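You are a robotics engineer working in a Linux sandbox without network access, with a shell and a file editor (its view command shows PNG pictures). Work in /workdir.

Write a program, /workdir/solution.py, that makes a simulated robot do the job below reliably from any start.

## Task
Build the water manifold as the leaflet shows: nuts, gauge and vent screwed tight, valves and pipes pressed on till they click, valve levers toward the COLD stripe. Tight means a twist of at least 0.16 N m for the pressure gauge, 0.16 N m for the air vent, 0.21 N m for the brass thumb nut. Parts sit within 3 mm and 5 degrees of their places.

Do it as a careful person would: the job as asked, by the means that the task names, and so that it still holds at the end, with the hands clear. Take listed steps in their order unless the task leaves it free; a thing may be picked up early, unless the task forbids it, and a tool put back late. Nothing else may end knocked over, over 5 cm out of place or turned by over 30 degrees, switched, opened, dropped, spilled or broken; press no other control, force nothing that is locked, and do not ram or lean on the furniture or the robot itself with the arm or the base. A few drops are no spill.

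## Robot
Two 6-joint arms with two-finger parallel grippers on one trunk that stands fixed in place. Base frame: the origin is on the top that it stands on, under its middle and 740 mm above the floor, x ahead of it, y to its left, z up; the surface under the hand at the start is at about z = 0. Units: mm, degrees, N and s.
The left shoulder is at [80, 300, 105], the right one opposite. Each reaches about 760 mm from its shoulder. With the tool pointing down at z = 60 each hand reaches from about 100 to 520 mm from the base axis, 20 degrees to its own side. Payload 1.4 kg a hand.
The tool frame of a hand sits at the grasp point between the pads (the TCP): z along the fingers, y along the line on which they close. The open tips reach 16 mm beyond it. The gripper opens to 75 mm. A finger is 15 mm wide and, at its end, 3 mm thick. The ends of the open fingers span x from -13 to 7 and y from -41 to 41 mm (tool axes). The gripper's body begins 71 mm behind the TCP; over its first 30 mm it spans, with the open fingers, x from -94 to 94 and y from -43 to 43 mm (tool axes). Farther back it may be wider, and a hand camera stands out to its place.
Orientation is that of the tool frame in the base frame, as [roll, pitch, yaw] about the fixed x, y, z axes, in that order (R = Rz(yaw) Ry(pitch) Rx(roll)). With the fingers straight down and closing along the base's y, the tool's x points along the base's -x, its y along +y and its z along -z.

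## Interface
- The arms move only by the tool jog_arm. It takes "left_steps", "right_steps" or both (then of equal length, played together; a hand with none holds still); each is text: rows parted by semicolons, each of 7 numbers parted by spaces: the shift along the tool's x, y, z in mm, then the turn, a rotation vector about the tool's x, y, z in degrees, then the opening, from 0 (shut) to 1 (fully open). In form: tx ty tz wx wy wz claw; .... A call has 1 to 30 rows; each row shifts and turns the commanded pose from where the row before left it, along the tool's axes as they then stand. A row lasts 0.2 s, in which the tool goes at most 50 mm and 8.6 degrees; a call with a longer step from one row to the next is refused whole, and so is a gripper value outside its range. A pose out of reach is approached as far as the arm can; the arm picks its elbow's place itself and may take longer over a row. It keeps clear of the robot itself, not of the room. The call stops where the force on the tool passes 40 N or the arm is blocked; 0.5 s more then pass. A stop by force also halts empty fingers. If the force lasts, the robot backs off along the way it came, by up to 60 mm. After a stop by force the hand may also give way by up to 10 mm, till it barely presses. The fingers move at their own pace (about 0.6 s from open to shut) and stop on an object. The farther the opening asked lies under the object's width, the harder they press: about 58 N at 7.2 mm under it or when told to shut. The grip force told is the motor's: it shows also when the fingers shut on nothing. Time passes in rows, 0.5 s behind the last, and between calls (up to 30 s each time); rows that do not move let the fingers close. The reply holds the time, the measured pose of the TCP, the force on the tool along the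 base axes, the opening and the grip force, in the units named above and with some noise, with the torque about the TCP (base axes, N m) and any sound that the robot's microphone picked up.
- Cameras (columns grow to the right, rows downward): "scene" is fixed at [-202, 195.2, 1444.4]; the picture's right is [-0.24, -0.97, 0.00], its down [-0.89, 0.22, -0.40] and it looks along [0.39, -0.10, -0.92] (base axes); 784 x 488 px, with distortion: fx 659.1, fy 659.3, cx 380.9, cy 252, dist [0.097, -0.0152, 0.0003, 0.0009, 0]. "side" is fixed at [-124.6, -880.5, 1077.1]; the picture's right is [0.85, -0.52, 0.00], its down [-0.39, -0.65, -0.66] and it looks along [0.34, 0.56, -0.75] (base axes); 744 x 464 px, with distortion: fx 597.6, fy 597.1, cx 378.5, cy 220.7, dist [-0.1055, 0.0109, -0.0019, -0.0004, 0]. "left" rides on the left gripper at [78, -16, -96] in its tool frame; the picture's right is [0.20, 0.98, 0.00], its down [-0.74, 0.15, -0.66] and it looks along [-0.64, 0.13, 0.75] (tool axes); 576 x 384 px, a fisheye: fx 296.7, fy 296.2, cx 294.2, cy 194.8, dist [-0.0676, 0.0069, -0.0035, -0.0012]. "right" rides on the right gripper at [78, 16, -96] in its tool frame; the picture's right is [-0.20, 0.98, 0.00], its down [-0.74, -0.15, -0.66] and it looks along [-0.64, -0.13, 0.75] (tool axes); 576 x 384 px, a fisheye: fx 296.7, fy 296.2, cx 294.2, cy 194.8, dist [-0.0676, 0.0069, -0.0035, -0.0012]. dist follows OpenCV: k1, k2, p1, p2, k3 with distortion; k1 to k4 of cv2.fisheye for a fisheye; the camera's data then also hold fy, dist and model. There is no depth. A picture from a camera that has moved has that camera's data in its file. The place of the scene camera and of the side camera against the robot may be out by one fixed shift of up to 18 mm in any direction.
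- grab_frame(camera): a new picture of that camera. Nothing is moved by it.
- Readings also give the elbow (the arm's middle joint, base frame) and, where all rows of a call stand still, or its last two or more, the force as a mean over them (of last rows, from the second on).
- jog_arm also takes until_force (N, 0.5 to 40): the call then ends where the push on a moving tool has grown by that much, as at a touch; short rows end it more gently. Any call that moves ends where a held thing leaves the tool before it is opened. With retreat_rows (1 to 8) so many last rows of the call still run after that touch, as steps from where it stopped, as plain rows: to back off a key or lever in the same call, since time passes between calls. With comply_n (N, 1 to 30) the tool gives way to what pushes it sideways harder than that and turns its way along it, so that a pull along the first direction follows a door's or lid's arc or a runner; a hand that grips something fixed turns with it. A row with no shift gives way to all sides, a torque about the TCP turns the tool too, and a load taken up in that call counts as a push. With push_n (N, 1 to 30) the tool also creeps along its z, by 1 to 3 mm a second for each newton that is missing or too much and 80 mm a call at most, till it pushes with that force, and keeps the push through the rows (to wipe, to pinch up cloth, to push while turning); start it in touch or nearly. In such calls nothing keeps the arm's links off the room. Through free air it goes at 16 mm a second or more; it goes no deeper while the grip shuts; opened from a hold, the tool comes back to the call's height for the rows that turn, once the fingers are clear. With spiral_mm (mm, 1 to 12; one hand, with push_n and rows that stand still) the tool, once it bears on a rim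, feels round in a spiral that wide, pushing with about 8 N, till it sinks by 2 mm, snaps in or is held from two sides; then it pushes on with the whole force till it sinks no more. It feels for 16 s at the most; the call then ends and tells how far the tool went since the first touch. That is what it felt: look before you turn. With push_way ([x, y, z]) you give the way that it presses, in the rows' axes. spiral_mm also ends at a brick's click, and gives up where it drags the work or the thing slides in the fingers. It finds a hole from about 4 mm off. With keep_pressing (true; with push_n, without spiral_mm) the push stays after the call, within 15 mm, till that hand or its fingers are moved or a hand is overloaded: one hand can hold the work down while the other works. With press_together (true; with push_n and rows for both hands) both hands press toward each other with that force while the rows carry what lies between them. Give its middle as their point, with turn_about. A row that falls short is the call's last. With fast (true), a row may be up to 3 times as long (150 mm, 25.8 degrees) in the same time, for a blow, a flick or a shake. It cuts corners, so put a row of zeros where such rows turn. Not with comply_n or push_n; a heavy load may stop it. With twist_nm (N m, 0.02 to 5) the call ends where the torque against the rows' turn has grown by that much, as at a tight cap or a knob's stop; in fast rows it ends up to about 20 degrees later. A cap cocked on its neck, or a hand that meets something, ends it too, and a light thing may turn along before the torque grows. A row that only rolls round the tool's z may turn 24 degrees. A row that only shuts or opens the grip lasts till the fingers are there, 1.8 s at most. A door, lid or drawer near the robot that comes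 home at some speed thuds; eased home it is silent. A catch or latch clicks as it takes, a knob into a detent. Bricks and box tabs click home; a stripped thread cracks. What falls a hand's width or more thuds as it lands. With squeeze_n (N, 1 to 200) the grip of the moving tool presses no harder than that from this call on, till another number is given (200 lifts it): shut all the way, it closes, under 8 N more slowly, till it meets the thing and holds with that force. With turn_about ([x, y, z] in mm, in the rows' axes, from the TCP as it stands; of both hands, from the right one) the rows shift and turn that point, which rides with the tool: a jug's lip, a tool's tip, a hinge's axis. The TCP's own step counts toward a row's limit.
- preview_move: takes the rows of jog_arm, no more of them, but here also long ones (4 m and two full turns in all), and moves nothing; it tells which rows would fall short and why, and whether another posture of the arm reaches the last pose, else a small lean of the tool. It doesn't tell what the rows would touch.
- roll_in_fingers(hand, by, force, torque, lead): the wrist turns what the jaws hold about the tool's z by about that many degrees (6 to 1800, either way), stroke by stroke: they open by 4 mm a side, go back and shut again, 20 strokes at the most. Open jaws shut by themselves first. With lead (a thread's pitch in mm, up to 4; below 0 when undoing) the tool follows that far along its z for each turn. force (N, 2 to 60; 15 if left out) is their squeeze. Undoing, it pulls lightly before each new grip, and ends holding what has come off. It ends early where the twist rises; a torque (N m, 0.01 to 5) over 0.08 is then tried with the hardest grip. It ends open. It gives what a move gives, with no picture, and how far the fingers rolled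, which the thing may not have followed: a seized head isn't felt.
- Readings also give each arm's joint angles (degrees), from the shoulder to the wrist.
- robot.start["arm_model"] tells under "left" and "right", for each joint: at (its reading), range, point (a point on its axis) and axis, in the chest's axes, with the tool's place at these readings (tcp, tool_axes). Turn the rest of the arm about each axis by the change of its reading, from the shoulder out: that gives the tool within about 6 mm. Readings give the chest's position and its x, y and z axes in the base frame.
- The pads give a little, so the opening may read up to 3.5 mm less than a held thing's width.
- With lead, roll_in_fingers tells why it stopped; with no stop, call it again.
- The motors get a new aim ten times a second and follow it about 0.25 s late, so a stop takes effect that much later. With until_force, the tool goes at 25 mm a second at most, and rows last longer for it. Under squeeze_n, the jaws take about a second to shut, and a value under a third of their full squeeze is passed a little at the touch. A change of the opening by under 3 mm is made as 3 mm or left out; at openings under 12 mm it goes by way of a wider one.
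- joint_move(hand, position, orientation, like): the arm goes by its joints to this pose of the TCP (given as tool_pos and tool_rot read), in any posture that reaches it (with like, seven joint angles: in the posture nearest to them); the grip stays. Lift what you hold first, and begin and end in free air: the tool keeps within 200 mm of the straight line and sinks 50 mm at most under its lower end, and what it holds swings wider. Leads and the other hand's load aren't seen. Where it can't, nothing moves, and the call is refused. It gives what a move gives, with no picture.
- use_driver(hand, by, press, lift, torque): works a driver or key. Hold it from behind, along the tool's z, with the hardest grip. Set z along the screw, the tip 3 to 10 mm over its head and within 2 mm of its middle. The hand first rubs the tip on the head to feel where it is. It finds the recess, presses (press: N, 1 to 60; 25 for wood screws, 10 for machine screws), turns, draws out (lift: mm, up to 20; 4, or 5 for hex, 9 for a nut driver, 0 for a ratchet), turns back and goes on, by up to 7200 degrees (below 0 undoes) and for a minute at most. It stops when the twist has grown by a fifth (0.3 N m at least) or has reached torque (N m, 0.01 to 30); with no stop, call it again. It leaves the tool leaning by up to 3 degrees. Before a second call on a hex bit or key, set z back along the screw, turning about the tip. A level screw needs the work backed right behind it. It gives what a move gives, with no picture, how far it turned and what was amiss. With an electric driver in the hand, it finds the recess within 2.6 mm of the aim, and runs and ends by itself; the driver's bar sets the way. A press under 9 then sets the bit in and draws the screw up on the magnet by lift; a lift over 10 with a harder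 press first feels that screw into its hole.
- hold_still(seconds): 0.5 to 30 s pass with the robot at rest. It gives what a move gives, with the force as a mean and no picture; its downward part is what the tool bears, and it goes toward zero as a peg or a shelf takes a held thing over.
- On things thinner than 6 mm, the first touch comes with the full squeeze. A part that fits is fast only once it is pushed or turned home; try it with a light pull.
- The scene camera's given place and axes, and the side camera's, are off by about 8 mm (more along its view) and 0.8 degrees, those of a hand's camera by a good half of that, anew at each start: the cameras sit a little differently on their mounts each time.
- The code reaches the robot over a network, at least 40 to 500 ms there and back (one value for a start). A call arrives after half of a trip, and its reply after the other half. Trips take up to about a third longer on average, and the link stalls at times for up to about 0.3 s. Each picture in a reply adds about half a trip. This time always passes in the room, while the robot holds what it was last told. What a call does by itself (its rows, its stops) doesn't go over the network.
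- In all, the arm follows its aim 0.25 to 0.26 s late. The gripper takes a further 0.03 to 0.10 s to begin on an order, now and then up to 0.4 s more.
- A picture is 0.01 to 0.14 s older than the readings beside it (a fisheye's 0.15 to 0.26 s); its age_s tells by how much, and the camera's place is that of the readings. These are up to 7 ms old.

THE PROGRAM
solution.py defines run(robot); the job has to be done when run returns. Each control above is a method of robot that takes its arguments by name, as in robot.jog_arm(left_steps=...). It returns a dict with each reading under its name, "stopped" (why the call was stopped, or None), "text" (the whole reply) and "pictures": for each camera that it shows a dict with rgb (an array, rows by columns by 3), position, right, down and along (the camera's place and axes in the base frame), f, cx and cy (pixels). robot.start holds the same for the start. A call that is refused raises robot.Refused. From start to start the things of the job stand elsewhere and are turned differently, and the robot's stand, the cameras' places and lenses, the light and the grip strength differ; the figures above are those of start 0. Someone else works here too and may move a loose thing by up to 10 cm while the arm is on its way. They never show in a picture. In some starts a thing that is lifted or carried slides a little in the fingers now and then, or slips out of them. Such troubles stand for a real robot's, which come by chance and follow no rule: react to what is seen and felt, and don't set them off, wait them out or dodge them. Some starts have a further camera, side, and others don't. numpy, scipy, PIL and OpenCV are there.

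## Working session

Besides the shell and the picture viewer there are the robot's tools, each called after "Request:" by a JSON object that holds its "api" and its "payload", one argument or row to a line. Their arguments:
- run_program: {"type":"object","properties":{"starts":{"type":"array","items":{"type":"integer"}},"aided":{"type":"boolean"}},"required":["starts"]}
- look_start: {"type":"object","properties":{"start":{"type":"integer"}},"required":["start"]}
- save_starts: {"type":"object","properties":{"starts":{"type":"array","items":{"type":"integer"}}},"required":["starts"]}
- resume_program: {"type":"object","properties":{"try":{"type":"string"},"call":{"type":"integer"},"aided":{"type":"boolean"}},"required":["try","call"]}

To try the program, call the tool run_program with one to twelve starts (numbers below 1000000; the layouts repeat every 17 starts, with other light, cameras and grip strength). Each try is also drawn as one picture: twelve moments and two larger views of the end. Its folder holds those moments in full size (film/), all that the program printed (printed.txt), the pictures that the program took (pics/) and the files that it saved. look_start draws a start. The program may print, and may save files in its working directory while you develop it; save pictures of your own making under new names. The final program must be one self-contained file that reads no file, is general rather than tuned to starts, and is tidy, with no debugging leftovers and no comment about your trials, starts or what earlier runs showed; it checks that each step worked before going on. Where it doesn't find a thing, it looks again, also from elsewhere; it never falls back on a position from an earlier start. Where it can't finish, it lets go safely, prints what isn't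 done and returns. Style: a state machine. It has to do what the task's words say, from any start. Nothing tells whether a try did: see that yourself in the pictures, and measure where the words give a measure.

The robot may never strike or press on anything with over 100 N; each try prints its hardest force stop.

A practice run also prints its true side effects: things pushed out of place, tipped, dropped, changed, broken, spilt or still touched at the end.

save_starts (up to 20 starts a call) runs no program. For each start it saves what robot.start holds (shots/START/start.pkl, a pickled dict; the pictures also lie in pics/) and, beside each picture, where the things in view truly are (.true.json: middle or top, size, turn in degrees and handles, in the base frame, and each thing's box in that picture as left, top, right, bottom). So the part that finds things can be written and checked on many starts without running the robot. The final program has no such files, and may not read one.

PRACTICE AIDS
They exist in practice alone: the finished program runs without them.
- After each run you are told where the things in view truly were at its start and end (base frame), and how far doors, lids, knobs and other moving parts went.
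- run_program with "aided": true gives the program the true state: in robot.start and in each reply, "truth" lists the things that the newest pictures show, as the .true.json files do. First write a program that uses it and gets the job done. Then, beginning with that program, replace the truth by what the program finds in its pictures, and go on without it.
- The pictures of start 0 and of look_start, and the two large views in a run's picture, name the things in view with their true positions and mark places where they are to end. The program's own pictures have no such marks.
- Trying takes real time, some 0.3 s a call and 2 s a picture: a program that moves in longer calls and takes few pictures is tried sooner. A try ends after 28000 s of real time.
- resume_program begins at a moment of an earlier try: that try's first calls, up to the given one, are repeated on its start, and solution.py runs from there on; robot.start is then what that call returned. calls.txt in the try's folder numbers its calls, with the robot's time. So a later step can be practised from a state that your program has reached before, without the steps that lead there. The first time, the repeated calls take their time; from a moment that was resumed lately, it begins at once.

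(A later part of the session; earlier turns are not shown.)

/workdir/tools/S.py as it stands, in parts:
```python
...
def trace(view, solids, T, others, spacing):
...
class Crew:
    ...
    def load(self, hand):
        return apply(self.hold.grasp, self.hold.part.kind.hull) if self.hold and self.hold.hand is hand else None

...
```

```bash
cd /workdir && cat exp/c1.py; cat tools/t43.py; grep -h "vent\|gauge\|peck\|screwed on" runs/013_start66/say.txt runs/013_start52/say.txt | grep -A5 "ENTER [67]" | grep -v PICK | cut -c1-130 | head -50; grep -n "resting\|symmetries" src/*.py | cut -c1-150
```

```text
def run(robot):
    n=startno(); job=Job(robot); JOB[0]=job; C=job.crew; rng=np.random.default_rng(n)
    for hand in C.hands: hand.follow([hand.q, raised(hand.q, 35), PARKED], lambda postures: True)
    H=C.hands[0]
    def goto(q,fast=False):
        H.play(H.paced(close_set([inverse(H.side,H.aim),np.array(q,float)]),70.0 if fast else 30.0),rest=True,fast=fast)
        say('aim',r1(q),'lag',r1(np.array(q)-H.q),'M',H.reading('moment'),remark(H.reply))
    say(robot.start['arm_model']['left']['range'])
    for base in ([38.6,25,38.3,0,98.5,87.7],[38.6,25,38.3,0,98.5,-87.7],[38.6,5,80,0,98.5,87.7],[38.6,40,40,0,98.5,87.7]):
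        for k,q4 in enumerate((76,82,85,87.7,76)):
            b=list(base); b[3]=q4; goto(b,k==0)
    q0=np.array([10,-5,100,70,90,0.]); goto(q0,True)
    T=shift(z=4)@H.read_pose(); t=H.reply['time_s']
    try:
        r=robot.joint_move(hand='left',position=T[:3,3].tolist(),orientation=Rotation.from_matrix(T[:3,:3]).as_euler('xyz',degrees=True).tolist(),like=H.reading('joint angles')); H.aim=T; H.note(r)
        say('joint_move',r['time_s']-t,r1(inverse(1,T)-H.q),remark(r))
    except robot.Refused as e: say('refused',e)
    goto(q0+[20,0,0,0,0,60],True); goto(q0,True)
    out=[]
    while len(out)<220:
        q=rng.uniform([-90,-75,100,10,40,-116],[130,20,174,87,140,116]); T=forward(1,q)
        if not 5<T[2,3]<160 or T[2,2]>-.6: continue
        if min(norm(T[:2,3]-[60,300])-190,norm(T[:2,3]-[-15,0])-190)>0: continue
        Q=np.linspace(q0,q,31)[1:]; keep=H.aim; text=H.rows(list(forward(1,Q))); H.aim=keep
        try: r=robot.preview_move(left_steps=text); out.append((Q,r['text']))
        except robot.Refused as e: out.append((Q,'REFUSED '+str(e)))
        if len(out)<4: say(out[-1][1],{k:v for k,v in r.items() if k not in('text','pictures')})
    pickle.dump(out,open('previews.pkl','wb')); goto(q0)
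from t42 import *
P=np.vstack([BODY_POINTS,finger_points(75)])
def seg(X,a,b):
    t=(((X-a)*(b-a)).sum(-1)/((b-a)**2).sum(-1)).clip(0,1); return norm(X-a-t[...,None]*(b-a))
def feats(Q):
    F=link_frames(1,Q); X=apply(F[-1],P); sh=F[1][:,None,:3,3]; el=F[2][:,None,:3,3]; o=np.zeros_like(sh)
    return np.stack([seg(X,sh,el),seg(X,o+[60,300,0],o+[60,300,60]),norm(X[...,:2]-[-15,0])],1),X
(Fo,_),(Fb,X)=feats(ok),feats(np.array([b[0] for b in bad])); F2,_=feats(np.array([b[2] for b in bad]))
grp=np.where(np.arange(len(P))>=len(BODY_POINTS),0,np.where(P[:,0]>10,1,np.where(P[:,2]<-120,2,np.where(P[:,0]<-60,3,4))))
for j,on in enumerate(('upper','base','mast')):
    for g,gn in enumerate(('finger','cam','motor','tail','body')):
        d=Fo[:,j][:,grp==g].min(1); print(on,gn,'ok min',np.percentile(d,[0,.3,1,3]).round())
for th in ((60,60,50),(65,65,60),(70,65,60),(75,70,65),(80,75,70)):
    f=lambda F:(F.min(2)<th).any(1); a=T0.admits(ok,75,TIGHT)
    print(th,'bad caught',f(Fb).mean().round(2),'bad-2',f(F2).mean().round(2),'ok rejected',f(Fo).mean().round(2),'old',1-a.mean().round(2))
m=Fb.min(2); k=np.flatnonzero((m>(65,65,60)).all(1))
for i in k[:25]: print(m[i],P[Fb[i].argmin(1)].tolist(),X[i,Fb[i,2].argmin()],bad[i][0],bad[i][3])
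[592] ENTER 7:gauge 
[610]    peck [-0.8, 0.3, 6.1] tilt 1 F [1.5, 1.4, 7.4]
[617]    peck [-0.1, -0.4, 5.8] tilt 1 F [-1.5, 0.3, 4.1]
[625]    screwed on 205.0 [-1.1, -0.4, 5.8]
[629] CHECK 7:gauge 
[629]    truth pressure gauge [83.0, -38.0, 70.0] 133 0 [52.0, 87.0] plate [325.0, 50.0] -90.0
--
[737] ENTER 6:vent 
[748]    peck [-1.3, 1.2, 7.1] tilt 28 F [1.6, -1.3, 3.4]
[756]    peck [-0.2, 0.8, 7.5] tilt 27 F [7.6, 1.4, 4.6]
[763]    peck [0.6, 0.0, 7.2] tilt 27 F [5.4, 2.5, 5.3]
[770]    peck [-0.1, 0.8, 7.1] tilt 27 F [6.0, 0.7, 6.1]
[772]   ## Setback the vent does not go onto its seat 
--
[773] ENTER 6:vent 
[780]    peck [0.5, -0.4, 6.4] tilt 29 F [6.5, 1.5, 4.3]
[787]    peck [-0.2, 0.1, 6.4] tilt 29 F [7.8, 2.6, 6.0]
[794]    peck [-1.2, 1.0, 6.3] tilt 30 F [5.5, 1.8, 5.2]
[800]    peck [-0.3, -0.6, 6.2] tilt 29 F [-2.0, -0.9, 2.6]
[801]   ## Setback the vent does not go onto its seat 
--
[766] ENTER 7:gauge 
[779]    peck [-2.2, 1.1, 10.8] tilt 1 F [-1.0, 0.4, 7.8]
[786]    peck [0.1, -0.2, 5.8] tilt 0 F [0.0, 1.0, 5.7]
[794]    screwed on 205.0 [-0.8, -2.1, 6.2]
[798] CHECK 7:gauge 
[798]    truth pressure gauge [85.4, -37.5, 70.0] -123 0 [52.0, 87.0] plate [301.0, 95.0] -89.0
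src/04_parts.py:73:        self.symmetries = turn("z", np.arange(spins) * 360 / spins)
src/04_parts.py:76:            self.symmetries = np.concatenate([self.symmetries, self.symmetries @ over])
src/04_parts.py:81:    def resting(self, T):
src/04_parts.py:85:        poses, rests = T @ self.symmetries, np.array(self.rests[:self.plain_rests])
src/08_bench.py:60:        rest, level = kind.resting(pose)
src/08_bench.py:62:            rest = rest @ max(kind.symmetries, key=lambda S: np.trace(inv(pose) @ rest @ S))
src/09_planning.py:122:        """For each pose of the part, each of its symmetries and each hold: how awkward that hold is there."""
src/09_planning.py:123:        found = [np.zeros((0, len(self.kind.symmetries), len(holds)))]
src/09_planning.py:124:        batch = max(1, 12000 // (len(self.kind.symmetries) * len(holds)))
src/09_planning.py:126:            tools = some[:, None, None] @ self.kind.symmetries[:, None] @ holds
src/09_planning.py:139:        tilts = tilt_of(self.seat @ self.kind.symmetries[:, None] @ holds)
src/09_planning.py:177:        return (self.hands[k], self.kind.symmetries[symmetry], grip) if totals.min() < NEVER else None
src/09_planning.py:181:        hold, symmetries = (inv(grasp) @ shift(z=-GRIP_SLACK))[None], self.kind.symmetries
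src/09_planning.py:190:                return self.stops[stop], symmetries[symmetry]
src/09_planning.py:193:        return None, symmetries[direct.argmin()]
src/12_machine.py:192:        part.turn_by(min(kind.symmetries, key=lambda S: gap(part.pose @ S @ kind.grips[grip], planned)[1]))
```

```bash
cd /workdir && ls -la src && grep -h "out of reach" runs/013_start5[46]/say.txt | head -3; python - <<'E'
import pickle,collections
c=collections.Counter()
import glob
for f in glob.glob('/workdir/runs/013_start*/trace.pkl'):
    with open(f,'rb') as h:
        try:
            while True:
                e=pickle.load(h)
                for l in e['text']:
                    import re
                    c[re.sub(r'[-\d.]+','#',l)[:230]]+=1
        except EOFError: pass
for k,v in c.most_common(30): print(v,k)
P=pickle.load(open('/workdir/runs/014_start56/previews.pkl','rb'))
c=collections.Counter(re.sub(r'[-\d.]+','#',t)[:260] for _,t in P)
for k,v in c.most_common(6): print(v,repr(k))
E
grep -h "joint_move" runs/014_start*/say.txt
```

```text
total 160
drwxr-xr-x  2 agent agent  4096 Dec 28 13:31 .
drwxr-xr-x 13 agent agent  4096 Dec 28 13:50 ..
-rw-r--r--  1 agent agent  3508 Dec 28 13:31 01_geometry.py
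-rw-r--r--  1 agent agent  5103 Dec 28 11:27 02_arm.py
-rw-r--r--  1 agent agent 16488 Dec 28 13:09 03_vision.py
-rw-r--r--  1 agent agent 12950 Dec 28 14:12 04_parts.py
-rw-r--r--  1 agent agent  7589 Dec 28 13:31 05_terrain.py
-rw-r--r--  1 agent agent 14687 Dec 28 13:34 06_hand.py
-rw-r--r--  1 agent agent  9416 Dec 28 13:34 07_recognition.py
-rw-r--r--  1 agent agent 14501 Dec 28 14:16 08_bench.py
-rw-r--r--  1 agent agent 10428 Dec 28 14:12 09_planning.py
-rw-r--r--  1 agent agent 10550 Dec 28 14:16 10_skills.py
-rw-r--r--  1 agent agent 10923 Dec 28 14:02 11_joints.py
-rw-r--r--  1 agent agent 15231 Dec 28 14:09 12_machine.py
240 stops so far: #, the hardest at # N
35 stops so far: #
16 right hand out of reach, approached as far as the arm can: row # (row #: joint #, # at its end (# is at the shoulder); short by # mm and # degrees)
13 right hand out of reach, approached as far as the arm can: row # (row #: joint # at its end (# is at the shoulder); short by # mm and # degrees)
9 heard: snap
7 stopped in row # (right hand): the held thing left the tool; the commanded pose is now the measured one
6 stopped in row # (left hand): the force on the tool passed its limit at # N (the readings are from after the stop); the commanded pose is now the measured one
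5 stopped in row # (left hand): the held thing left the tool; the commanded pose is now the measured one
3 left hand out of reach, approached as far as the arm can: row # (row #: the arm would meet the robot's body; short by # mm and # degrees)
2 left hand out of reach, approached as far as the arm can: row # (row #: joint # at its end (# is at the shoulder); short by # mm and # degrees)
2 stopped in row # (right hand): the force on the tool passed its limit at # N (the readings are from after the stop); the commanded pose is now the measured one
1 right hand out of reach, approached as far as the arm can: row # (row #: the arm would meet the robot's body; short by # mm and # degrees)
1 stopped in row # (left hand): the arm was blocked (hand on something outside); the commanded pose is now the measured one
82 'every row is in reach'
14 "left hand would fall short: row # (row #: the arm would meet the robot's body; short by # mm and # degrees; no clear posture reaches the last pose from here; it does with the tool turned by [#, #, #] degrees about the base axes)"
13 "left hand would fall short: row #, #, #, #, #, #, #, #, # (row #: the arm would meet the robot's body; short by # mm and # degrees; no clear posture reaches the last pose from here)"
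9 "left hand would fall short: row #, #, #, #, #, #, #, #, #, # (row #: the arm would meet the robot's body; short by # mm and # degrees; no clear posture reaches the last pose from here)"
9 "left hand would fall short: row #, # (row #: the arm would meet the robot's body; short by # mm and # degrees; no clear posture reaches the last pose from here; it does with the tool turned by [#, #, #] degrees about the base axes)"
8 "left hand would fall short: row #, #, # (row #: the arm would meet the robot's body; short by # mm and # degrees; no clear posture reaches the last pose from here; it does with the tool turned by [#, #, #] degrees about the base axes)"
[49] joint_move 1.0 [-0.1, 0.1, -0.8, 0.3, -0.1, -0.0] []
[47] joint_move 0.8000000000000043 [-0.0, 0.1, -0.7, 0.2, 0.0, -0.0] []
[49] joint_move 1.0 [-0.1, 0.1, -0.7, 0.2, -0.1, 0.0] []
```

```bash
cd /workdir && for r in 53 54 58 61 64 56; do echo "== $r"; grep -h -B7 "truth .*valve" runs/013_start$r/say.txt | grep "feel\|placed?\|truth\|pressed" | cut -c1-135 | head -14; done
```

```text
== 53
[314]    pressed True [-0.3, 0.1, 1.6]
[318]    placed? fit 0.61 n118 share 0.60 vis 1.00 [0.1, -0.7, 1.6, -0.2, 0.1, 0.2] turned 0 fast True
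[318]    truth red shutoff valve [-85.0, 32.0, 76.0] 1 1 [48.0, 105.0] plate [325.0, 50.0] -90.0
[417]    pressed False [-0.6, 0.2, 1.1]
[421]    placed? fit 0.60 n103 share 0.64 vis 1.00 [0.3, -0.2, 0.4, 0.2, -0.2, 0.2] turned 0 fast False
[421]    truth red shutoff valve [-29.0, 31.0, 76.0] -180 180 [48.0, 104.0] plate [325.0, 50.0] -90.0
[444]    placed? fit 0.53 n84 share 0.22 vis 1.00 [-0.8, 0.5, 1.0, -0.0, 0.1, 1.1] turned 0 fast False
[444]    truth red shutoff valve [-28.0, 32.0, 76.0] -172 180 [48.0, 104.0] plate [325.0, 50.0] -90.0
[468]    placed? fit 0.03 n79 share 0.06 vis 0.86 [0.6, 0.0, 0.4, -0.0, 0.0, 0.0] turned 0 fast False
[468]    truth red shutoff valve [-31.0, 27.0, 96.0] -169 175 [66.0, 126.0] plate [325.0, 50.0] -90.0
== 54
== 58
[366]    pressed True [-0.1, -0.1, 2.2]
[370]    placed? fit 0.70 n107 share 0.49 vis 1.00 [-0.5, -1.0, 2.4, 0.2, -0.0, -0.5] turned 0 fast True
[370]    truth red shutoff valve [-83.5, 30.4, 76.0] 1 0 [48.0, 104.0] plate [335.0, -190.0] -177.0
[456]    pressed False [-0.7, 0.3, 1.8]
[460]    placed? fit 0.69 n110 share 0.50 vis 1.00 [-0.1, -1.2, 2.1, 0.4, -0.0, -0.2] turned 0 fast False
[460]    truth red shutoff valve [-27.4, 30.5, 76.0] -179 180 [48.0, 104.0] plate [335.0, -190.0] -177.0
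[475]    placed? fit 0.63 n104 share 0.53 vis 1.00 [-0.7, -0.6, 2.0, -0.1, -0.3, 3.6] turned 0 fast False
[475]    truth red shutoff valve [-27.4, 30.5, 76.0] -173 180 [48.0, 104.0] plate [335.0, -190.0] -177.0
[496]    placed? fit 0.03 n92 share 0.09 vis 0.97 [0.3, -0.2, 0.1, 0.1, 0.1, 0.7] turned 0 fast False
[496]    truth red shutoff valve [-24.4, 31.3, 103.0] -173 176 [74.0, 133.0] plate [335.0, -190.0] -177.0
== 61
== 64
[381]    pressed True [-0.4, -0.0, 1.1]
[385]    placed? fit 0.64 n93 share 0.54 vis 1.00 [0.3, -0.5, 0.6, 0.0, -0.0, 3.2] turned 0 fast True
[385]    truth red shutoff valve [-26.6, 30.9, 76.0] 4 0 [48.0, 104.0] plate [235.0, 14.0] -52.0
[520]    pressed True [-0.8, -0.1, 0.8]
[525]    placed? fit 0.69 n103 share 0.54 vis 1.00 [0.4, -0.6, 1.3, 0.3, 0.1, -0.3] turned 0 fast True
[525]    truth red shutoff valve [-83.6, 31.1, 76.0] 0 0 [48.0, 104.0] plate [235.0, 14.0] -52.0
[593]    pressed True [-0.3, 0.0, 1.9]
[598]    placed? fit 0.52 n98 share 0.41 vis 1.00 [0.0, -0.2, 0.4, -0.2, -0.1, -0.5] turned 0 fast True
[598]    truth blue shutoff valve [-28.1, -44.1, 76.0] 0 0 [48.0, 104.0] plate [235.0, 14.0] -52.0
[689]    pressed True [-0.6, 0.3, 2.0]
[693]    placed? fit 0.55 n94 share 0.42 vis 1.00 [-0.2, -0.5, 1.7, 0.1, -0.1, 1.3] turned 0 fast True
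[693]    truth blue shutoff valve [-84.3, -44.5, 76.0] 1 0 [48.0, 104.0] plate [235.0, 14.0] -52.0
== 56
```

```bash
cd /workdir && awk '{t=substr($1,2)+0} t>=320 && t<=386' runs/013_start64/say.txt | cut -c1-150; echo; awk '{t=substr($1,2)+0} t>=385 && t<=500' runs/013_start58/say.txt | cut -c1-150 | grep -v "exert"
```

```text
[333]    #44 took q0.78 [132.1, -564.2, 14.9] width 37.4 F [0.2, 0.5, -2.4]
[333] CARRY 9:red valve 
[333]    #45 feel 0.62 [-0.3, 0.2, 0.2] [-0.8, -0.6, -0.1]
[333]    stop at [370.0, 150.0, 0.0]
[344]    #46 feel 0.54 [0.2, 0.2, -0.3] [-0.6, -0.1, -0.6]
[352] PICK 9:red valve ([363.1, 151.7, 28.0], 0.45)
[352]    route left grip 3 tilt 0 finish 1 onward 1
[367]    #47 took q0.64 [361.1, 154.2, 29.1] width 24.1 F [0.9, 1.1, -2.9]
[367] CARRY 9:red valve 
[367]    #48 feel 0.59 [-0.6, -0.4, -1.3] [0.3, -0.7, -0.5]
[367] ENTER 9:red valve 
[370]    #49 feel 0.58 [0.3, -0.1, -0.3] [0.1, -0.0, -0.3]
[370]    #49 seat [('assembly', 0.66, 1054), ('red bar', 0.62, 469)] [0.3, -0.4, 0.8, -0.1, 0.2, 0.2]
[377]    peck [-0.2, -1.1, 11.8] tilt 1 F [2.8, -2.4, 7.0]
[380]    ! ['press', 'bear_down', 'exert'] heard: snap
[380]    exert 22 tool [245.3, 58.0, 94.9] F [-1.9, 1.8, 20.7]
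[381]    exert 0 tool [244.6, 56.6, 97.5] F [-0.2, 0.2, 0.0]
[381]    pressed True [-0.4, -0.0, 1.1]
[385] CHECK 9:red valve 
[385]    #50 seat [('assembly', 0.62, 1163), ('red bar', 0.58, 534)] [0.4, -0.4, 0.8, -0.1, -0.0, 0.0]
[385]    placed? fit 0.64 n93 share 0.54 vis 1.00 [0.3, -0.5, 0.6, 0.0, -0.0, 3.2] turned 0 fast True
[385]    truth red shutoff valve [-26.6, 30.9, 76.0] 4 0 [48.0, 104.0] plate [235.0, 14.0] -52.0
[385] PICK 8:red valve ([458.8, -99.5, 11.2], 0.56)
[385]    route right grip 61 tilt 0 finish 999 onward 44

[386]    #49 took q0.83 [396.4, -677.0, 13.2] width 55.6 F [-4.1, 3.8, -3.0]
[386] CARRY 9:red valve 
[386]    #50 feel 0.65 [-0.7, 0.3, -1.2] [0.7, 1.1, 0.1]
[386]    stop at [290.0, -382.0, 12.5]
[390]    #51 feel 0.67 [0.2, 0.1, 0.0] [-0.0, -0.6, -0.3]
[397] PICK 9:red valve ([285.6, -408.7, 11.0], 0.45)
[397]    route right grip 49 tilt 35 finish 999 onward 23
[410]    #52 took q0.79 [287.3, -409.0, 15.1] width 37.2 F [0.3, -0.1, -2.0]
[410] CARRY 9:red valve 
[410]    #53 feel 0.70 [-0.5, 0.5, 0.7] [0.0, 0.8, 0.0]
[410]    stop at [170.0, -630.0, 0.0]
[416]    #54 feel 0.68 [0.2, 0.0, -0.1] [0.0, 0.3, -0.3]
[423] PICK 9:red valve ([167.1, -633.3, 28.0], 0.45)
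[423]    route right grip 3 tilt 0 finish 1 onward 1
[438]    #55 took q0.76 [165.5, -634.6, 29.5] width 24.2 F [0.5, 0.1, -3.1]
[438] CARRY 9:red valve 
[438]    #56 feel 0.77 [-0.1, 0.1, -3.4] [1.1, -1.2, -0.5]
[438] ENTER 9:red valve 
[443]    #57 feel 0.65 [0.4, 0.0, -0.5] [0.3, -0.2, 0.4]
[443]    #57 seat [('assembly', 0.65, 1076), ('red bar', 0.64, 400)] [0.1, -0.0, 0.2, 0.1, 0.0, 0.1]
[449]    peck [0.4, 1.6, 6.5] tilt 2 F [0.5, 0.4, 0.4]
[456]    pressed False [-0.7, 0.3, 1.8]
[460] CHECK 9:red valve 
[460]    #58 seat [('assembly', 0.6, 1246), ('red bar', 0.54, 466)] [0.3, -0.2, 0.1, 0.1, -0.0, 0.1]
[460]    placed? fit 0.69 n110 share 0.50 vis 1.00 [-0.1, -1.2, 2.1, 0.4, -0.0, -0.2] turned 0 fast False
[460]    truth red shutoff valve [-27.4, 30.5, 76.0] -179 180 [48.0, 104.0] plate [335.0, -190.0] -177.0
[460] FASTEN 9:red valve 
[462]    #59 seat [('assembly', 0.61, 1126), ('red bar', 0.51, 385)] [0.4, 0.3, 0.0, -0.0, -0.1, 0.0]
[474]    thumbed False
[474] CHECK 9:red valve 
[475]    #60 seat [('assembly', 0.59, 1195), ('red bar', 0.52, 455)] [0.1, -0.4, 0.0, 0.3, 0.0, -0.0]
[475]    placed? fit 0.63 n104 share 0.53 vis 1.00 [-0.7, -0.6, 2.0, -0.1, -0.3, 3.6] turned 0 fast False
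[475]    truth red shutoff valve [-27.4, 30.5, 76.0] -173 180 [48.0, 104.0] plate [335.0, -190.0] -177.0
[475] FASTEN 9:red valve 
[477]    #61 seat [('assembly', 0.59, 1119), ('red bar', 0.52, 390)] [0.4, -0.5, 0.0, 0.2, 0.0, -0.0]
[495]    thumbed False
[495] CHECK 9:red valve 
[496]    #62 seat [('assembly', 0.59, 1178), ('red bar', 0.54, 428)] [0.1, -0.4, 0.3, 0.2, 0.1, -0.0]
[496]    placed? fit 0.03 n92 share 0.09 vis 0.97 [0.3, -0.2, 0.1, 0.1, 0.1, 0.7] turned 0 fast False
[496]    truth red shutoff valve [-24.4, 31.3, 103.0] -173 176 [74.0, 133.0] plate [335.0, -190.0] -177.0
[496]   ## Setback the red valve is not on its seat 
[496] Setback in state CHECK: the red valve is not on its seat
[496] RECOVER 9:red valve 
[498] SEARCH right lacking ['red valve'] -> CHOOSE
```

```bash
cd /workdir/tools && cat t40.py; python t40.py 013_start64 366 386 | cut -c1-220
```

```text
from lg import *
n,t0,t1=sys.argv[1],float(sys.argv[2]),float(sys.argv[3])
n=int(n) if n.isdigit() else n
np.set_printoptions(precision=1,suppress=True,linewidth=200)
for e in each(n,'trace'):
    if t0<=e['t']<=t1:
        side=SIDE[e['hand']]; qa=inverse(side,e['aim'])
        print(round(e['t'],1),e['hand'][0],e['by'][-2:],'q',e['q'],'aim-q',qa-e['q'],'tool',e['tool'][:3,3],'w',e['r']['grip_width'],'F',e['r']['wrist_force'],e['text'][:2] if e['text'] else '')
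366.9 l ['take', 'glide'] q [22.7 24.7 85.3 70.4 88.8 21.9] aim-q [ 0.1 -1.4 -0.1 -0.1  0.1  0.3] tool [365.5 154.3  79.1] w 24.1 F [0.9, 1.1, -2.9] 
370.4 l ['go', 'follow'] q [42.1  5.  93.9 77.6 85.5 79.3] aim-q [ 0.4 -1.   0.7 -0.3 -0.7  0.8] tool [246.5  60.3 151.1] w 24.1 F [2.5, -1.6, 0.1] 
372.9 l ['peck', 'settle'] q [43.6  7.6 97.8 74.5 87.5 82. ] aim-q [ 0.4  0.6  0.2 -0.4  0.1  0.5] tool [244.9  58.6 119.7] w 24.1 F [-0.8, 1.9, -0.4] 
375.3 l ['peck', 'settle'] q [44.   7.7 97.6 74.6 87.5 82.5] aim-q [ 0.   0.6  0.3 -0.6  0.1  0.1] tool [243.9  56.9 119.8] w 24.1 F [2.4, -0.1, 0.9] 
377.0 l ['peck', 'glide'] q [43.9  8.  99.9 71.8 87.5 82.1] aim-q [ 0.1  0.6  1.3 -1.5  0.  -0.4] tool [245.   56.5 108.3] w 24.1 F [2.8, -2.4, 7.0] 
378.4 l ['press', 'glide'] q [ 43.7   7.9 101.2  70.4  87.4  82.1] aim-q [ 0.3  1.   1.1 -1.4  0.1  0.5] tool [244.7  56.3 103.1] w 24.1 F [0.0, -0.2, 6.5] 
379.9 l ['bear_down', 'exert'] q [ 43.9   8.2 102.7  69.   88.   82.4] aim-q [ 0.1  5.1  3.4 -1.2  5.5  0.3] tool [245.3  58.   94.9] w 24.1 F [-1.9, 1.8, 20.7] ['heard: snap']
381.0 l ['bear_down', 'exert'] q [ 43.9   8.1 102.3  69.3  87.4  82.3] aim-q [ 0.1  0.9 -0.  -0.2  0.1  0.3] tool [244.6  56.6  97.5] w 24.1 F [-0.2, 0.2, 0.0] 
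382.2 l ['withdraw', 'relax'] q [ 43.9   8.  102.3  69.4  87.5  82.3] aim-q [ 0.   0.   0.  -0.1 -0.1  0. ] tool [244.8  56.8  97.9] w 24.1 F [0.8, -0.2, -1.0] 
383.3 l ['withdraw', 'set_opening'] q [ 44.    8.  102.2  69.4  87.5  82.4] aim-q [-0.   0.   0.1 -0.1 -0.1 -0. ] tool [244.8  56.7  97.9] w 44.0 F [1.0, -0.7, 0.0] 
385.2 l ['withdraw', 'glide'] q [43.7  7.5 95.9 76.5 87.5 82.2] aim-q [ 0.2 -0.3 -0.9  0.3 -0.   0.1] tool [243.   57.7 128.5] w 44.0 F [0.3, -0.3, -1.7] 
```

```bash
cd /workdir && for r in runs/013_start*; do echo $r $(grep -h "stock" $r/say.txt | tail -1 | grep -o "gauge \[[^]]*\] [0-9.]*" | tr '\n' ';') "|" $(grep -h "stock" $r/say.txt | tail -1 | sed 's/.*stock//' | tr ',' '\n' | grep -o "[a-z]* *[a-z]* \[" | sort | uniq -c | tr -s ' \n' ' ' | tr -d '['); done; grep -h "placed? " runs/013_start*/say.txt -A1 | grep -B1 "manifold bar" | grep placed | cut -c1-70 | sort -k8 | head -8; for r in 65 52; do grep -h -A7 "took.*" runs/013_start$r/say.txt | grep -B4 -A3 "slipped\|left the tool\|thud" | cut -c1-170 | head -24; done
```

```text
runs/013_start51 gauge [585, 242, 18] 0.28;gauge [318, -235, 18] 0.63;gauge [581, -137, 18] 0.31; | 4 clamp 3 gauge 2 nut 2 vent 3 blue valve 1 red valve
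runs/013_start52 gauge [191, -301, 18] 0.53;gauge [592, -22, 19] 0.22; | 4 clamp 2 gauge 2 nut 1 vent 1 blue bar 3 blue valve 3 red valve
runs/013_start53 | 2 clamp 2 nut 2 vent 3 blue valve 1 red valve
runs/013_start54 gauge [465, -634, 17] 0.59; | 2 clamp 1 gauge 1 nut 1 vent 1 blue bar 3 blue valve 1 red bar 3 red valve
runs/013_start56 gauge [555, -163, 17] 0.33; | 2 clamp 1 gauge 2 nut 1 vent 1 blue bar 3 blue valve 1 red bar 3 red valve
runs/013_start58 gauge [532, -366, 22] 0.76; | 5 clamp 1 gauge 2 nut 2 vent 3 blue valve 1 red valve
runs/013_start59 gauge [578, 65, 20] 0.31;gauge [584, -37, 20] 0.23;gauge [578, 98, 20] 0.33;gauge [591, -186, 18] 0.28;gauge [601, -153, 19] 0.34;gauge [545, -366, 17] 0.47; | 2 clamp 6 gauge 2 nut 1 vent 1 blue bar 3 blue valve 1 red bar 3 red valve
runs/013_start60 gauge [570, 294, 18] 0.32;gauge [642, -100, 17] 0.51; | 2 clamp 2 gauge 2 nut 1 vent 1 blue bar 3 blue valve 1 red bar 3 red valve
runs/013_start61 gauge [562, -108, 18] 0.51; | 2 clamp 1 gauge 3 nut 1 vent 1 blue bar 2 blue valve 1 red bar 3 red valve
runs/013_start64 gauge [193, -270, 18] 0.60; | 2 clamp 1 gauge 2 nut 1 vent 1 blue bar 3 blue valve 1 red bar 3 red valve
runs/013_start65 gauge [510, -459, 18] 0.68; | 1 gauge 1 vent 3 blue valve 3 red valve
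runs/013_start66 gauge [295, -353, 17] 0.58; | 2 clamp 1 gauge 2 nut 1 vent 1 blue bar 3 blue valve 1 red bar 3 red valve
[280]    placed? fit 0.62 n386 share 0.39 vis 0.55 [-0.8, -0.3, 0.3, -
[239]    placed? fit 0.64 n393 share 0.26 vis 0.56 [-0.1, 0.1, 0.6, 0.
[274]    placed? fit 0.58 n371 share 0.19 vis 0.58 [-0.1, -0.6, 0.4, 0
[243]    placed? fit 0.63 n368 share 0.23 vis 0.58 [-0.4, 0.2, 0.6, 0.
[293]    placed? fit 0.72 n373 share 0.35 vis 0.59 [-0.4, 0.6, 0.1, -0
[204]    placed? fit 0.60 n485 share 0.34 vis 0.59 [-0.6, -0.4, 0.6, 0
[263]    placed? fit 0.61 n331 share 0.57 vis 0.59 [-0.9, -0.2, 0.4, -
[254]    placed? fit 0.74 n329 share 0.36 vis 0.61 [-0.6, -0.3, 0.3, -
[316]    #44 took q0.72 [400.1, 366.4, 27.3] width 25.9 F [-1.5, 0.9, -5.4]
[316] CARRY 1:blue bar 
[316]    #45 feel 0.62 [-1.0, -0.3, -1.6] [0.0, -0.2, -0.1]
[316] ENTER 1:blue bar 
[319]    ! ['go_above', 'go', 'follow'] stopped in row 7 (left hand): the held thing left the tool; the commanded pose is now the measured one
[319]   ## Setback the left arm did not get there: stopped in row 7 (left hand): the held thing left the tool; the commanded pose is now the measured one 
[319] Setback in state ENTER: the left arm did not get there: stopped in row 7 (left hand): the held thing left the tool; the commanded pose is now the measured one
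[319] RECOVER 1:blue bar 
--
[387]    #52 took q0.67 [410.4, 279.2, 21.3] width 25.9 F [0.1, 0.2, -5.9]
```

```bash
cd /workdir && awk '{t=substr($1,2)+0} t>=319 && t<=392' runs/013_start65/say.txt | cut -c1-170 | grep -v "Setback in"; echo; grep -h -B12 -A14 "ENTER 1:blue bar\|ENTER 0:red bar" runs/013_start52/say.txt | grep -v "Setback in\|SEARCH\|stock" | cut -c1-150 | head -50
```

```text
[321]    peck [-0.6, 0.9, 13.7] tilt 1 F [2.4, 0.6, -1.4]
[323]    laid True [0.5, -0.1, 3.7]
[327] CHECK 0:red bar 
[327]    #44 seat [('assembly', 0.72, 705)] [-0.1, -0.6, 1.2, 0.1, -0.1, 0.0]
[327]    placed? fit 0.72 n349 share 0.43 vis 0.70 [-0.1, 0.1, 0.8, 0.0, 0.3, 0.1] turned 0 fast True
[327]    truth red banded manifold bar [8.3, 38.2, 41.0] 0 0 [14.0, 68.0] plate [267.0, -16.0] -1.0
[327] PICK 3:clamp ([272.7, 406.1, 6.1], 0.74)
[327]    route left grip 6 tilt 20 finish 2 onward 2
[342]    #45 took q0.75 [272.1, 405.6, 6.1] width 21.1 F [-0.1, 0.1, -1.8]
[342] CARRY 3:clamp 
[342]    #46 feel 0.89 [-0.9, 0.5, 1.3] [-0.8, -0.8, 0.4]
[342] ENTER 3:clamp 
[346]    #47 feel 0.93 [0.2, -0.2, -0.4] [0.3, 0.2, -0.2]
[346]    #47 seat [('assembly', 0.63, 570)] [0.2, 0.4, 0.4, -0.1, -0.1, 0.1]
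[353]    peck [-1.2, -0.2, 7.2] tilt 19 F [1.4, -2.6, 0.8]
[354]    laid True [1.1, -1.0, -0.8]
[358] CHECK 3:clamp 
[358]    #48 seat [('assembly', 0.51, 1003)] [-0.5, 0.5, 0.6, -0.1, -0.3, 0.0]
[358]    placed? fit 0.85 n63 share 0.76 vis 1.00 [0.4, -0.0, 0.7, -0.0, 0.0, 0.2] turned 0 fast True
[358]    truth clamp bar [128.0, 0.2, 48.0] 1 0 [42.0, 54.0] plate [267.0, -16.0] -1.0
[358] PICK 2:clamp ([478.7, 386.5, 17.6], 0.65)
[358]    route left grip 6 tilt 9 finish 2 onward 2
[371]    #49 took q0.82 [478.8, 386.1, 18.0] width 21.1 F [-0.6, 0.4, -1.7]
[371] CARRY 2:clamp 
[371]    #50 feel 0.95 [-0.1, 0.4, 1.0] [-0.7, -1.0, 0.3]
[371] ENTER 2:clamp 
[376]    #51 feel 0.76 [0.1, -0.1, -0.3] [0.2, 0.1, -0.2]
[376]    #51 seat [('assembly', 0.71, 878)] [-0.5, -0.0, -0.1, -0.2, -0.1, 0.1]
[383]    peck [0.4, 0.1, 8.7] tilt 19 F [-0.1, 0.6, 1.2]
[384]    laid True [0.7, -0.4, 1.3]
[388] CHECK 2:clamp 
[388]    #52 seat [('assembly', 0.61, 1195)] [-0.6, 0.6, -0.3, -0.1, -0.2, 0.0]
[388]    placed? fit 0.70 n88 share 0.58 vis 1.00 [-0.0, -0.2, 1.3, -0.2, -0.0, -0.1] turned 0 fast True
[388]    truth clamp bar [-128.0, -1.2, 49.0] 0 5 [42.0, 56.0] plate [267.0, -16.0] -1.0
[391] SEARCH left lacking ['nut', 'blue valve'] -> CHOOSE

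[229] INSPECT 0:red bar ([435.0, 344.8, 27.1], 0.43)
[234] PICK 0:red bar ([434.7, 345.3, 27.3], 0.72)
[234]    route left grip 3 tilt 0 finish 0 onward 0
[247]    #32 took q0.72 [434.0, 345.5, 27.4] width 25.9 F [-0.4, -0.6, -5.9]
[247] CARRY 0:red bar 
[247]    #33 feel 0.56 [-2.2, -0.2, -0.7] [0.2, -0.3, -0.1]
[247] ENTER 0:red bar 
[253]    #34 feel 0.62 [0.9, -0.1, 4.6] [-0.3, -0.2, -0.0]
[253]    #34 seat [('assembly', 0.92, 286)] [1.2, 0.2, -0.6, 0.3, -0.0, -0.0]
[253] CARRY 0:red bar 
[253]    #35 feel 0.62 [-0.2, 0.0, 0.2] [0.0, -0.1, 0.0]
[253] ENTER 0:red bar 
[255]    #36 feel 0.62 [-0.2, 0.0, 0.2] [0.1, -0.1, 0.1]
[255]    #36 seat [('assembly', 0.94, 284)] [0.7, -0.1, -0.7, 0.2, 0.0, -0.0]
[260]    peck [0.5, 0.7, 13.3] tilt 1 F [1.1, 0.1, -2.9]
[262]    laid True [0.2, -0.1, 2.1]
[267] CHECK 0:red bar 
[267]    #37 seat [('assembly', 0.88, 601)] [-0.1, -0.1, 0.3, 0.1, 0.0, -0.1]
[267]    placed? fit 0.69 n319 share 0.34 vis 0.70 [0.1, -0.2, 1.2, 0.1, 0.2, 0.2] turned 0 fast True
[267]    truth red banded manifold bar [9.6, 36.8, 41.0] 0 0 [14.0, 68.0] plate [301.0, 95.0] -89.0
[267] INSPECT 1:blue bar ([461.2, 414.9, 27.5], 0.67)
[271] PICK 1:blue bar ([462.2, 415.7, 27.4], 0.7)
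[271]    route left grip 3 tilt 0 finish 0 onward 0
[275] INSPECT 1:blue bar ([402.4, 366.7, 27.3], 0.46)
[279] PICK 1:blue bar ([401.9, 366.1, 27.2], 0.72)
[279]    route left grip 3 tilt 0 finish 0 onward 0
[292]    ! ['pick', 'take', 'glide'] stopped in row 5 (left hand): the held thing left the tool; the commanded pose is now the measured one
[292]   ## Setback the blue bar does not come up 
[292] RECOVER 1:blue bar 
[300] INSPECT 1:blue bar ([400.5, 366.2, 27.2], 0.66)
[303] PICK 1:blue bar ([400.7, 366.2, 27.3], 0.72)
[303]    route left grip 17 tilt 0 finish 2 onward 2
[316]    #44 took q0.72 [400.1, 366.4, 27.3] width 25.9 F [-1.5, 0.9, -5.4]
[316] CARRY 1:blue bar 
[316]    #45 feel 0.62 [-1.0, -0.3, -1.6] [0.0, -0.2, -0.1]
[316] ENTER 1:blue bar 
[319]    ! ['go_above', 'go', 'follow'] stopped in row 7 (left hand): the held thing left the tool; the commanded pose is now the measured one
[319]   ## Setback the left arm did not get there: stopped in row 7 (left hand): the held thing left the tool; the commanded pose is now the measured 
[319] RECOVER 1:blue bar 
[326] INSPECT 1:blue bar ([412.5, 289.5, 34.5], 0.48)
[330] PICK 1:blue bar ([413.2, 289.6, 33.6], 0.45)
[330]    route left grip 3 tilt 3 finish 0 onward 0
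[347]   ## Setback the fingers did not get hold of the blue bar 
[347] RECOVER 1:blue bar 
[347] INSPECT 1:blue bar ([413.2, 289.6, 33.6], 0.0)
[352] PICK 1:blue bar ([412.5, 291.1, 32.0], 0.47)
--
[397]    #54 feel 0.53 [0.3, 0.2, -0.5] [-0.4, 0.2, -0.1]
[406] INSPECT 1:blue bar ([141.8, 587.1, 27.1], 0.0)
[411] PICK 1:blue bar ([138.5, 583.3, 27.4], 0.67)
```

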